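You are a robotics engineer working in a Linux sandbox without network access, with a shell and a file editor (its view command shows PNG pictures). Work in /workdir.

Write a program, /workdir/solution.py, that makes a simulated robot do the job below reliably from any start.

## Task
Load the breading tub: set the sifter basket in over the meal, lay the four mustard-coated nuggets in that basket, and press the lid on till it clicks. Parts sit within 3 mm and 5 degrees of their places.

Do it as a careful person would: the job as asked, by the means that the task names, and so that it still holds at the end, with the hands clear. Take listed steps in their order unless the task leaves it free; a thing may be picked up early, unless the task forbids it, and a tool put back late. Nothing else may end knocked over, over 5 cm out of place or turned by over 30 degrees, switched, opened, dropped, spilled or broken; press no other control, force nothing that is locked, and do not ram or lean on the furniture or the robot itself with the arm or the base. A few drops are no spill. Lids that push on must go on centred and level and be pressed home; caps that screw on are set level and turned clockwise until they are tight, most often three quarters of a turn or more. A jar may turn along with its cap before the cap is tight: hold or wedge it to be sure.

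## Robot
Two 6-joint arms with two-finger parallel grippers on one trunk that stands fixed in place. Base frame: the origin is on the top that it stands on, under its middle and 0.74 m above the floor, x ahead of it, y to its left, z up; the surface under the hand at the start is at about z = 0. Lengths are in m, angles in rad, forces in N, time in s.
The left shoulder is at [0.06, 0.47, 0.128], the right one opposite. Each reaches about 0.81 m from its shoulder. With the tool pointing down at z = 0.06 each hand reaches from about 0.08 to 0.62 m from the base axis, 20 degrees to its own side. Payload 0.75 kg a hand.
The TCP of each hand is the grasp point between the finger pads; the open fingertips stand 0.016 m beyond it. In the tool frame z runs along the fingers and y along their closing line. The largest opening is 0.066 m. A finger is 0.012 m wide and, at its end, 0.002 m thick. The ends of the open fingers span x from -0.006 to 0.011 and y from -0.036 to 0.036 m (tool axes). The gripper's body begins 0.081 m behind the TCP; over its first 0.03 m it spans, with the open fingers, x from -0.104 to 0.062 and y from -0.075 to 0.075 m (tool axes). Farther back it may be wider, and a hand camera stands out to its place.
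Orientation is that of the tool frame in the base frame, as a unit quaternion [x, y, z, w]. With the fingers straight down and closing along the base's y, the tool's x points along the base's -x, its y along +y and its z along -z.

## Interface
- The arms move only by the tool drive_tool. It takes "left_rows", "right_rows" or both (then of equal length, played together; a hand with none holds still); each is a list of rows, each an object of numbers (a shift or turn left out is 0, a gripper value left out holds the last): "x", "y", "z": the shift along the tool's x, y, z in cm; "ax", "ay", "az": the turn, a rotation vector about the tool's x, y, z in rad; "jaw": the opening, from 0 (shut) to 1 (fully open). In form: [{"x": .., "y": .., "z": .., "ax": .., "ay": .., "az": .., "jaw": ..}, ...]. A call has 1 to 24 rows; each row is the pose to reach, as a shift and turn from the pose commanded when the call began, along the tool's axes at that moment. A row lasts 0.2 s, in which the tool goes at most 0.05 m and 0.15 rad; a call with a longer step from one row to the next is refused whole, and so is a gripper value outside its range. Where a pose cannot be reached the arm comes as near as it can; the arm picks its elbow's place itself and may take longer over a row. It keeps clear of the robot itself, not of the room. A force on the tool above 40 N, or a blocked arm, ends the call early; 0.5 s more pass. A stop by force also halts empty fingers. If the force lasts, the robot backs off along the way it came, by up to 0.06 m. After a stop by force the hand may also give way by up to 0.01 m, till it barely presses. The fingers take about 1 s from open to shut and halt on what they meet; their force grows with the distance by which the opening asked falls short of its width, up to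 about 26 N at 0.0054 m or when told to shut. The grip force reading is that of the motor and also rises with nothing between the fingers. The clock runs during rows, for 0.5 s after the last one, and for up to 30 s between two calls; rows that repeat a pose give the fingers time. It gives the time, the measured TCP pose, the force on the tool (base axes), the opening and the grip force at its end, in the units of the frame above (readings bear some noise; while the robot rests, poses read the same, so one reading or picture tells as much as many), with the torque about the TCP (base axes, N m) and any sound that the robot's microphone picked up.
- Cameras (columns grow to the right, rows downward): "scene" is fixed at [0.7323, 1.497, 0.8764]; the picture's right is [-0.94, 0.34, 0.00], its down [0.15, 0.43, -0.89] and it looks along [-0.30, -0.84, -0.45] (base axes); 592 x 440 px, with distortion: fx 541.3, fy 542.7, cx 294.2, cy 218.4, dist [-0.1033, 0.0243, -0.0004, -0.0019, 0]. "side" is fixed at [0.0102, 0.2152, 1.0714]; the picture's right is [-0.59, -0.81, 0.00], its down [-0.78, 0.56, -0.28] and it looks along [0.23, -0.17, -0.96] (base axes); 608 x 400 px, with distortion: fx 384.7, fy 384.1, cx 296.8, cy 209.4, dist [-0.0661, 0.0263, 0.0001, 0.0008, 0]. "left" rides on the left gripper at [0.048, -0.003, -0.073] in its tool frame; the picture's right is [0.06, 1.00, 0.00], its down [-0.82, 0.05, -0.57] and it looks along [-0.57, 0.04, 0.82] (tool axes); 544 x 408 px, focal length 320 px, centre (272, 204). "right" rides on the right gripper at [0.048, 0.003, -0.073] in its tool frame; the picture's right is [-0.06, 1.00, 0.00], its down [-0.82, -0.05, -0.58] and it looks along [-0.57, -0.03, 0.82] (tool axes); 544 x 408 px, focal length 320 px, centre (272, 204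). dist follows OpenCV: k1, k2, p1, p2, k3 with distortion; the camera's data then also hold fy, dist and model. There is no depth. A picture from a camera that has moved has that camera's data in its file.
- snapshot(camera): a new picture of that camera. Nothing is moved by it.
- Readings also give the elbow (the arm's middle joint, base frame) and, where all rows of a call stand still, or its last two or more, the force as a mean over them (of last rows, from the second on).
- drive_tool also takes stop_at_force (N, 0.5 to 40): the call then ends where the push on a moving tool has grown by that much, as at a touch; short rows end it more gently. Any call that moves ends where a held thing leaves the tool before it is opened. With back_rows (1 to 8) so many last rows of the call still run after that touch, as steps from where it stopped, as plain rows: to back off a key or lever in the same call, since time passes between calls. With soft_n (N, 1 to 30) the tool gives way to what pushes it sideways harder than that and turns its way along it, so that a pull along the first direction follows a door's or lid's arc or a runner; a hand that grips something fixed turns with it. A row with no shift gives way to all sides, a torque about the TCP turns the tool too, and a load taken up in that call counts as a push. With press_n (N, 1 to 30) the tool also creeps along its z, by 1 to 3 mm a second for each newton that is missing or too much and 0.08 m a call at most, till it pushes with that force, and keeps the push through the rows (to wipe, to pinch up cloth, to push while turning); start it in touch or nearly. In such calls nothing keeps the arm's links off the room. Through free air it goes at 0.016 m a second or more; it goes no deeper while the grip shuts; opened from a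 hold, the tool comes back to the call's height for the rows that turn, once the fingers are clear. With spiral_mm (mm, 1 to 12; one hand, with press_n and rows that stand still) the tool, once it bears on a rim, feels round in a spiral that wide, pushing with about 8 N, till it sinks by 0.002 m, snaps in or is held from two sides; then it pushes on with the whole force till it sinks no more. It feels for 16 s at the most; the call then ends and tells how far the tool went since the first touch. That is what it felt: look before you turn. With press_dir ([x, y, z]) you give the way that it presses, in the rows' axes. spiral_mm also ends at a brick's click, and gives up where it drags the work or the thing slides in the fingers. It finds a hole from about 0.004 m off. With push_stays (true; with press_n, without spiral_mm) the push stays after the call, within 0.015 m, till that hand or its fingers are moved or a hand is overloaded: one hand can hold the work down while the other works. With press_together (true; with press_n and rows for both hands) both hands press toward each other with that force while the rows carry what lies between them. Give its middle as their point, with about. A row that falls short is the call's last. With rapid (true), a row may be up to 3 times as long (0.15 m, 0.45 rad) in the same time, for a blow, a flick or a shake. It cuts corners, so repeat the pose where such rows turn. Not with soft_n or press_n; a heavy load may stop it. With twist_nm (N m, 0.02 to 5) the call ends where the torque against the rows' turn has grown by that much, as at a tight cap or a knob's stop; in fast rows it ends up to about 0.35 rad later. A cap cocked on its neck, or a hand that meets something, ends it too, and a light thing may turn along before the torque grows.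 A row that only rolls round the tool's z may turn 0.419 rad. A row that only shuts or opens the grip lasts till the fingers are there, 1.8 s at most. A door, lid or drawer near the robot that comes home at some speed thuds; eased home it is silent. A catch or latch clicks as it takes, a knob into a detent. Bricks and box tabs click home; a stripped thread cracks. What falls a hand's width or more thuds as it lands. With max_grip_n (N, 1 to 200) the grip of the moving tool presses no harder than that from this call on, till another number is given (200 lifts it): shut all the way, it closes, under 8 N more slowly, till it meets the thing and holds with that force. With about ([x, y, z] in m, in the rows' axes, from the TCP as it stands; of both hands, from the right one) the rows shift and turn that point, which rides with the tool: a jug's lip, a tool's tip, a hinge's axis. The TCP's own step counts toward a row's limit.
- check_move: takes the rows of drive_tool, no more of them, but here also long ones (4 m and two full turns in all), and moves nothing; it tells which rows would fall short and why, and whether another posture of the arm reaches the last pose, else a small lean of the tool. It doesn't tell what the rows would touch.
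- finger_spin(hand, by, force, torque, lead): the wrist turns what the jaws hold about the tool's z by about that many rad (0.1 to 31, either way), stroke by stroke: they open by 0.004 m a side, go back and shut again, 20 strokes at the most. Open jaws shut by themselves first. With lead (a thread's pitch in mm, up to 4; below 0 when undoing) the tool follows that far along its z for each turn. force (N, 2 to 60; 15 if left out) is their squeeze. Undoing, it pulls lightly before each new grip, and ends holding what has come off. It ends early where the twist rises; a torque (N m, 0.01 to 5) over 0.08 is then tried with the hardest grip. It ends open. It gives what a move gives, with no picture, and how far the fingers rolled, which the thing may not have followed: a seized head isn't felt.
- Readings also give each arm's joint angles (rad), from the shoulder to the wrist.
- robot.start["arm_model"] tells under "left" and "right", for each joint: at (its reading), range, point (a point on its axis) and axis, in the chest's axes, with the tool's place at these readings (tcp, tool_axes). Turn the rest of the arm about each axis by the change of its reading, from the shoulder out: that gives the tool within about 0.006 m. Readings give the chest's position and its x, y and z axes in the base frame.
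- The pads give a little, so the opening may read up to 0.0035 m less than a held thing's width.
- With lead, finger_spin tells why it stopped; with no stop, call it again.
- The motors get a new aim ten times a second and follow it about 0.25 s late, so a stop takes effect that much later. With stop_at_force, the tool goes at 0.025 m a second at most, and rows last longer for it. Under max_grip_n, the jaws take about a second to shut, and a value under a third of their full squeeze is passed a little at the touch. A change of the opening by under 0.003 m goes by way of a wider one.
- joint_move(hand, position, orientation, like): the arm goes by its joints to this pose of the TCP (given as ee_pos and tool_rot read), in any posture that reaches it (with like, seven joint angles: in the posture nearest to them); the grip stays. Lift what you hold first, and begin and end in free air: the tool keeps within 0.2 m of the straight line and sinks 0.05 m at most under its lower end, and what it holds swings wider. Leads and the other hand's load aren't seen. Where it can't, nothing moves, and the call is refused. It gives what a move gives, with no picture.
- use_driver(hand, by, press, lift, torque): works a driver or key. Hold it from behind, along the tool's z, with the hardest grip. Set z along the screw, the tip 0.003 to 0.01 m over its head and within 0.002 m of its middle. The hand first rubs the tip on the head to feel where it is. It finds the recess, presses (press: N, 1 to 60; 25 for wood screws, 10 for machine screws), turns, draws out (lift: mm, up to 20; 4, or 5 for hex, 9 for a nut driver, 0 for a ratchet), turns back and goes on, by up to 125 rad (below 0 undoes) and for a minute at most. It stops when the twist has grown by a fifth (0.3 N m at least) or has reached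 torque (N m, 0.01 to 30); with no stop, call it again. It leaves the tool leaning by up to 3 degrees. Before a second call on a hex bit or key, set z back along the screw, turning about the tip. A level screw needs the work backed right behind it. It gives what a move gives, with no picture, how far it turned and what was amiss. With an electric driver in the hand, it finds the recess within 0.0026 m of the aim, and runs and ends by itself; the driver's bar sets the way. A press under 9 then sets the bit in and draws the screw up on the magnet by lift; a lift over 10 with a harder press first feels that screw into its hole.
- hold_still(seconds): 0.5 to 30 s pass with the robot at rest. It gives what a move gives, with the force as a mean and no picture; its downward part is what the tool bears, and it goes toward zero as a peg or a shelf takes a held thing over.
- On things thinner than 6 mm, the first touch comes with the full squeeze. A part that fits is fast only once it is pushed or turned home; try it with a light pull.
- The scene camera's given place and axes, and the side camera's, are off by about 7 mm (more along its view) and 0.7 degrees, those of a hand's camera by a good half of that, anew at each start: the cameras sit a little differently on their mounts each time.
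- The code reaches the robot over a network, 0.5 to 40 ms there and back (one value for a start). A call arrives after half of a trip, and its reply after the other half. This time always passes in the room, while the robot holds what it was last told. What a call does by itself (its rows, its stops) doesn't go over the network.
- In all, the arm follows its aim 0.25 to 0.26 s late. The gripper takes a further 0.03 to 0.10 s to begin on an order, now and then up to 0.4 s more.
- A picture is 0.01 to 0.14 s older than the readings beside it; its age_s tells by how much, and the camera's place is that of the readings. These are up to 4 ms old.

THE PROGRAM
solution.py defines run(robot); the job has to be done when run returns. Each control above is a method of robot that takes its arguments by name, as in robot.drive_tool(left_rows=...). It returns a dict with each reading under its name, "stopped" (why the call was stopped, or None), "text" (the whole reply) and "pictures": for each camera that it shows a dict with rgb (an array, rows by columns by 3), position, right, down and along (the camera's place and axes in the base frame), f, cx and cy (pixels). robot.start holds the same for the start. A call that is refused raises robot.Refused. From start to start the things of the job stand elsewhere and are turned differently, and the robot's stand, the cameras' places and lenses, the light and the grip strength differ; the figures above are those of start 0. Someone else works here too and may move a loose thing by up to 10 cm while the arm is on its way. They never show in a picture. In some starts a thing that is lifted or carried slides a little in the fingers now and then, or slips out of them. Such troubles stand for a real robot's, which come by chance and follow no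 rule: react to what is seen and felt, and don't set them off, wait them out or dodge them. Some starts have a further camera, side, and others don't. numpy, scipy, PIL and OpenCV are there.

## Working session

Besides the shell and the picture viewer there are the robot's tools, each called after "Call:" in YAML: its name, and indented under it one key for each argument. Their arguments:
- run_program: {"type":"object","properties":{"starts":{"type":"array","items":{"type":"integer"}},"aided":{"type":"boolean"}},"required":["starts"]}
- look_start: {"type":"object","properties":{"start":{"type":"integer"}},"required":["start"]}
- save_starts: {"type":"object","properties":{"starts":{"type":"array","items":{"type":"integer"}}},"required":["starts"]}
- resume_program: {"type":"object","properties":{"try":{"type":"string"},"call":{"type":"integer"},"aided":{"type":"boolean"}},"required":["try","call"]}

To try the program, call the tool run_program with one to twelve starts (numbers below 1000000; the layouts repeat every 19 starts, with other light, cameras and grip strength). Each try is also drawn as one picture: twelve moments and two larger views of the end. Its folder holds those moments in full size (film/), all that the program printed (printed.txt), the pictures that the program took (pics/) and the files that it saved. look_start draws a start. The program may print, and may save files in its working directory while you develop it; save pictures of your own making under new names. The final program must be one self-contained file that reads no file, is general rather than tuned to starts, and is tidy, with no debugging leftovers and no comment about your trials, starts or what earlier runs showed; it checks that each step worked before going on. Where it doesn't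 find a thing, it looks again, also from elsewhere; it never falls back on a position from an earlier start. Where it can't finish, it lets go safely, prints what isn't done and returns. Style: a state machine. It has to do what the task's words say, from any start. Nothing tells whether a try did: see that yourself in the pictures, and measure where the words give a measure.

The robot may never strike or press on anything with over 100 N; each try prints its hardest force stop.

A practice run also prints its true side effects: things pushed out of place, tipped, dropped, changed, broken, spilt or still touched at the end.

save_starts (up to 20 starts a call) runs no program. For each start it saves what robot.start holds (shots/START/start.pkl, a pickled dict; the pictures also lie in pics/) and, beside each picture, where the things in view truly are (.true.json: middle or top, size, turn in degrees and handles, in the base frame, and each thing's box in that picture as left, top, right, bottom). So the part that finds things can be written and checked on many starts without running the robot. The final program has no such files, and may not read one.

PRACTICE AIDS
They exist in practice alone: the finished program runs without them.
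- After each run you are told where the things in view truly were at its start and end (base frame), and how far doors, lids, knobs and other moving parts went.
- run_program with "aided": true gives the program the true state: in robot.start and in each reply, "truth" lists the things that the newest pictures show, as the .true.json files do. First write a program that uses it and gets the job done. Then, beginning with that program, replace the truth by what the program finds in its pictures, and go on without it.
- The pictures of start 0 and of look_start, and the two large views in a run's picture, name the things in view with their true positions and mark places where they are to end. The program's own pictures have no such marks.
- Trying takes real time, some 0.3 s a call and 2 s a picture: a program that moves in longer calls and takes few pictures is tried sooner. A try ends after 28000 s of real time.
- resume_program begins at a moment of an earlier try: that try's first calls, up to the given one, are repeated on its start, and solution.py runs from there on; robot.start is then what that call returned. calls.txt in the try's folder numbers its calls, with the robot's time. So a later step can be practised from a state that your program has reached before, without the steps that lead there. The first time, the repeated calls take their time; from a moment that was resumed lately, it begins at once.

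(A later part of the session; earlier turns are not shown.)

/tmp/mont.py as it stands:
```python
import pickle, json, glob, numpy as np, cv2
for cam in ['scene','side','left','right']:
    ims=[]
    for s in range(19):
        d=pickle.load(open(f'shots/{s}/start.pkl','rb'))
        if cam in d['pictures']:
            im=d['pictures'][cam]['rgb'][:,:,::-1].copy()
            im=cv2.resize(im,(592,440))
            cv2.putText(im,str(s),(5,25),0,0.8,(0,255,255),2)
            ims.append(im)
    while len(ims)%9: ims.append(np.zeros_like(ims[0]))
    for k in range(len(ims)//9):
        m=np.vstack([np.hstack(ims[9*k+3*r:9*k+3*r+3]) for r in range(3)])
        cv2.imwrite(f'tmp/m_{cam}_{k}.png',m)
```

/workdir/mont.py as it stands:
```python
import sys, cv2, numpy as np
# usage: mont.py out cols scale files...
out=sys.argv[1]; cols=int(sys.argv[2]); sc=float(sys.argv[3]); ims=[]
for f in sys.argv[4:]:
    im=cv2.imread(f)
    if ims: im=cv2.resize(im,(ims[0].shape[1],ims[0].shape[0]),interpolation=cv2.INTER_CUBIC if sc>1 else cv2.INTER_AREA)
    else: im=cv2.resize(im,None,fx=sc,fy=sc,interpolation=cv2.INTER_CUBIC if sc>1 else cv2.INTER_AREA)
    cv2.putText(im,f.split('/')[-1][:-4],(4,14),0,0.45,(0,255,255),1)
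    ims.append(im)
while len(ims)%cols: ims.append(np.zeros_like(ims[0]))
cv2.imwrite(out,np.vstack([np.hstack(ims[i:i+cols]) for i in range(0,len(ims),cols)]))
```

View /workdir/tmp/chk048.png

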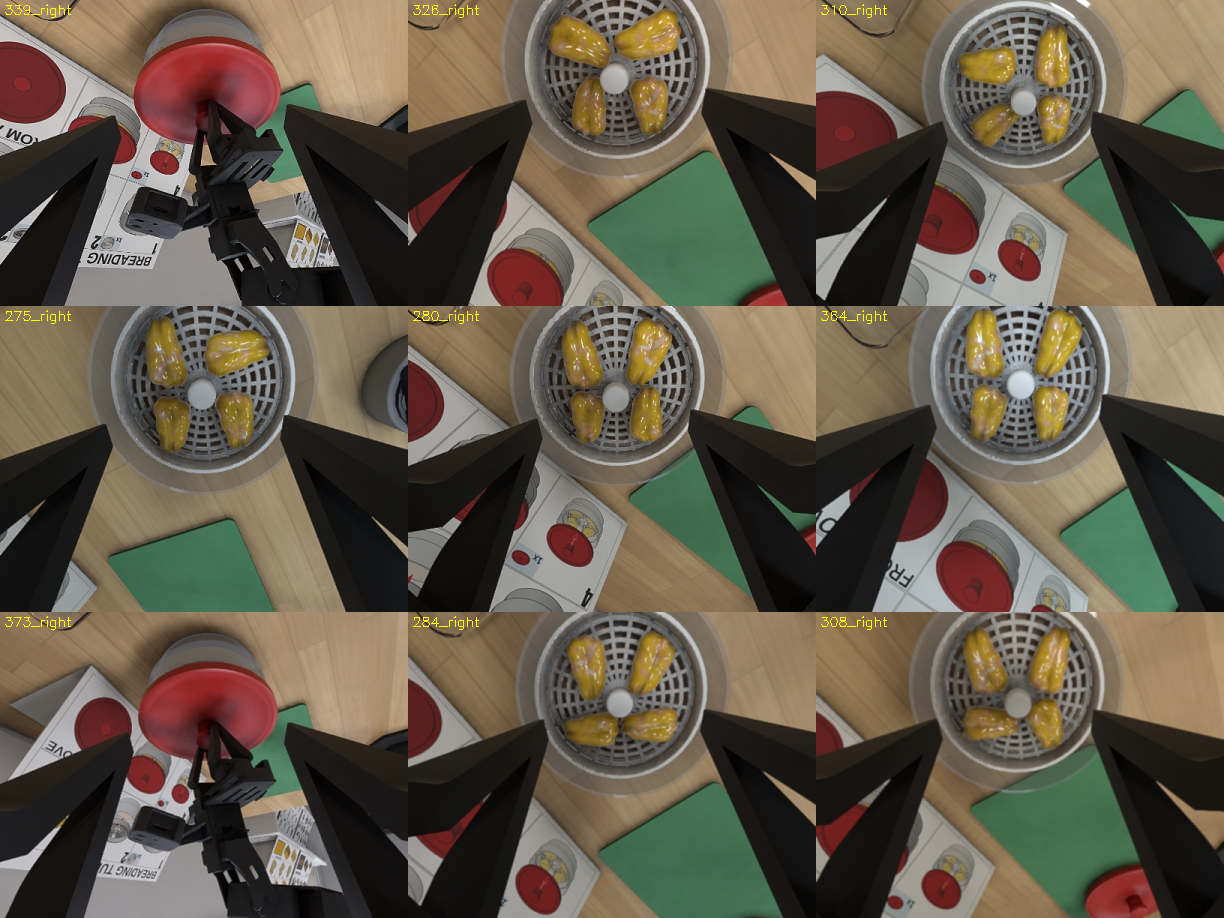

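View /workdir/runs/048_start2039/film.png

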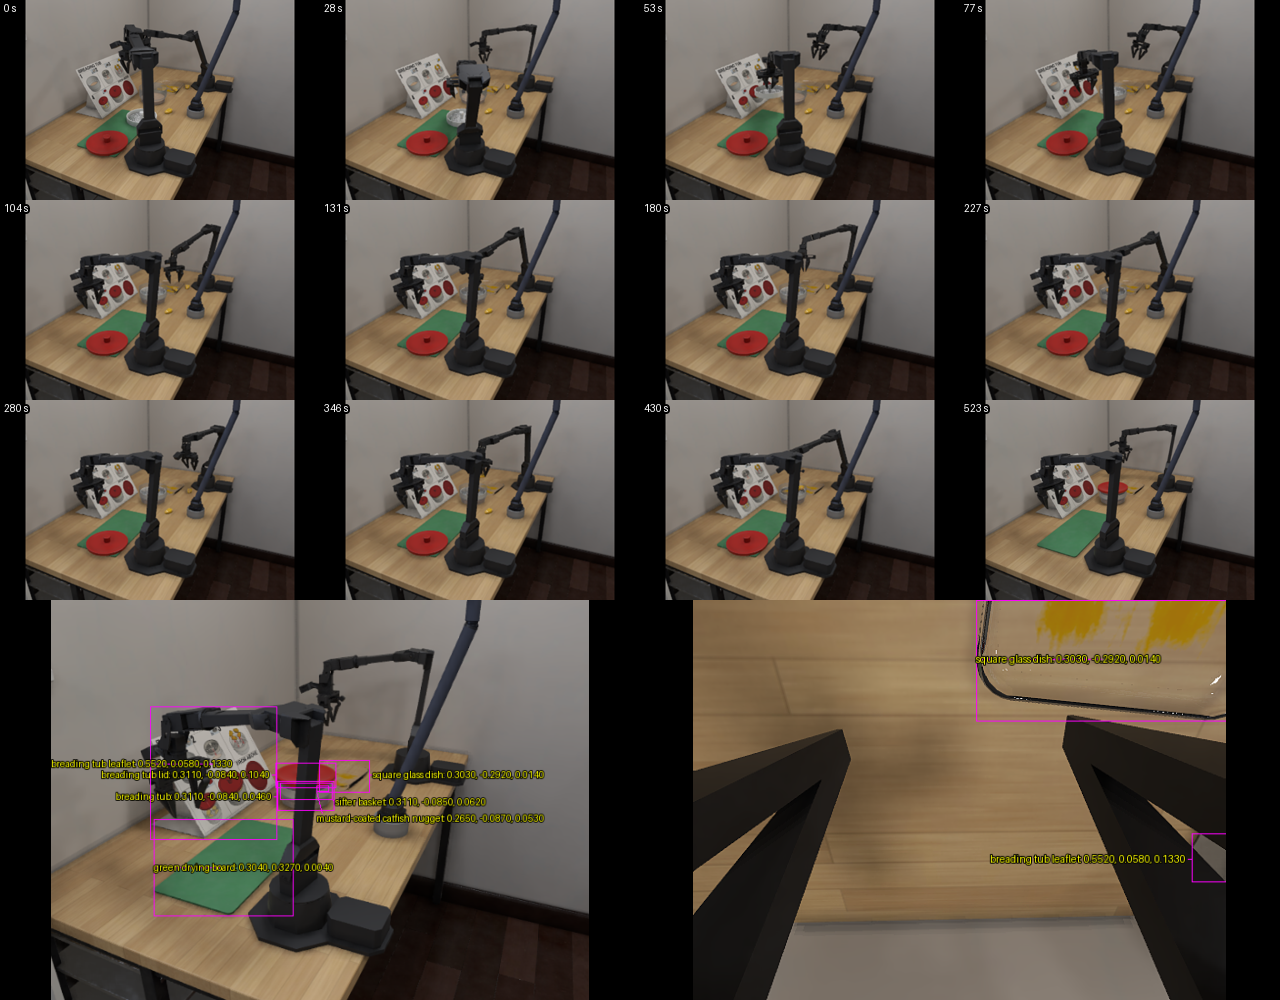

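```bash
cd /workdir && R=runs/048_start; python mont.py tmp/chk2034.png 3 0.8 ${R}2034/pics/305_left.png ${R}2034/pics/352_left.png ${R}2040/pics/340_left.png; md5sum solution.py tmp/solution_047.py
```

```text
7a1a06b8f3239770ecbcf1b72e08dfcc  solution.py
7a1a06b8f3239770ecbcf1b72e08dfcc  tmp/solution_047.py
```

View /workdir/tmp/chk2034.png

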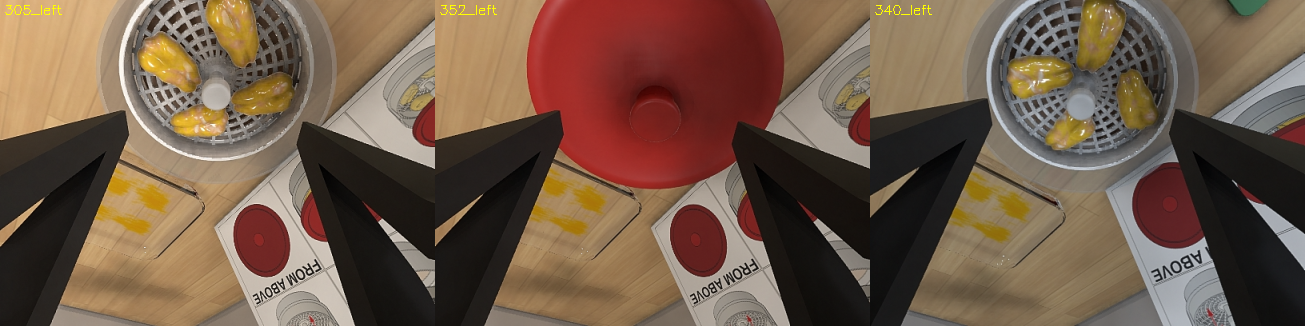

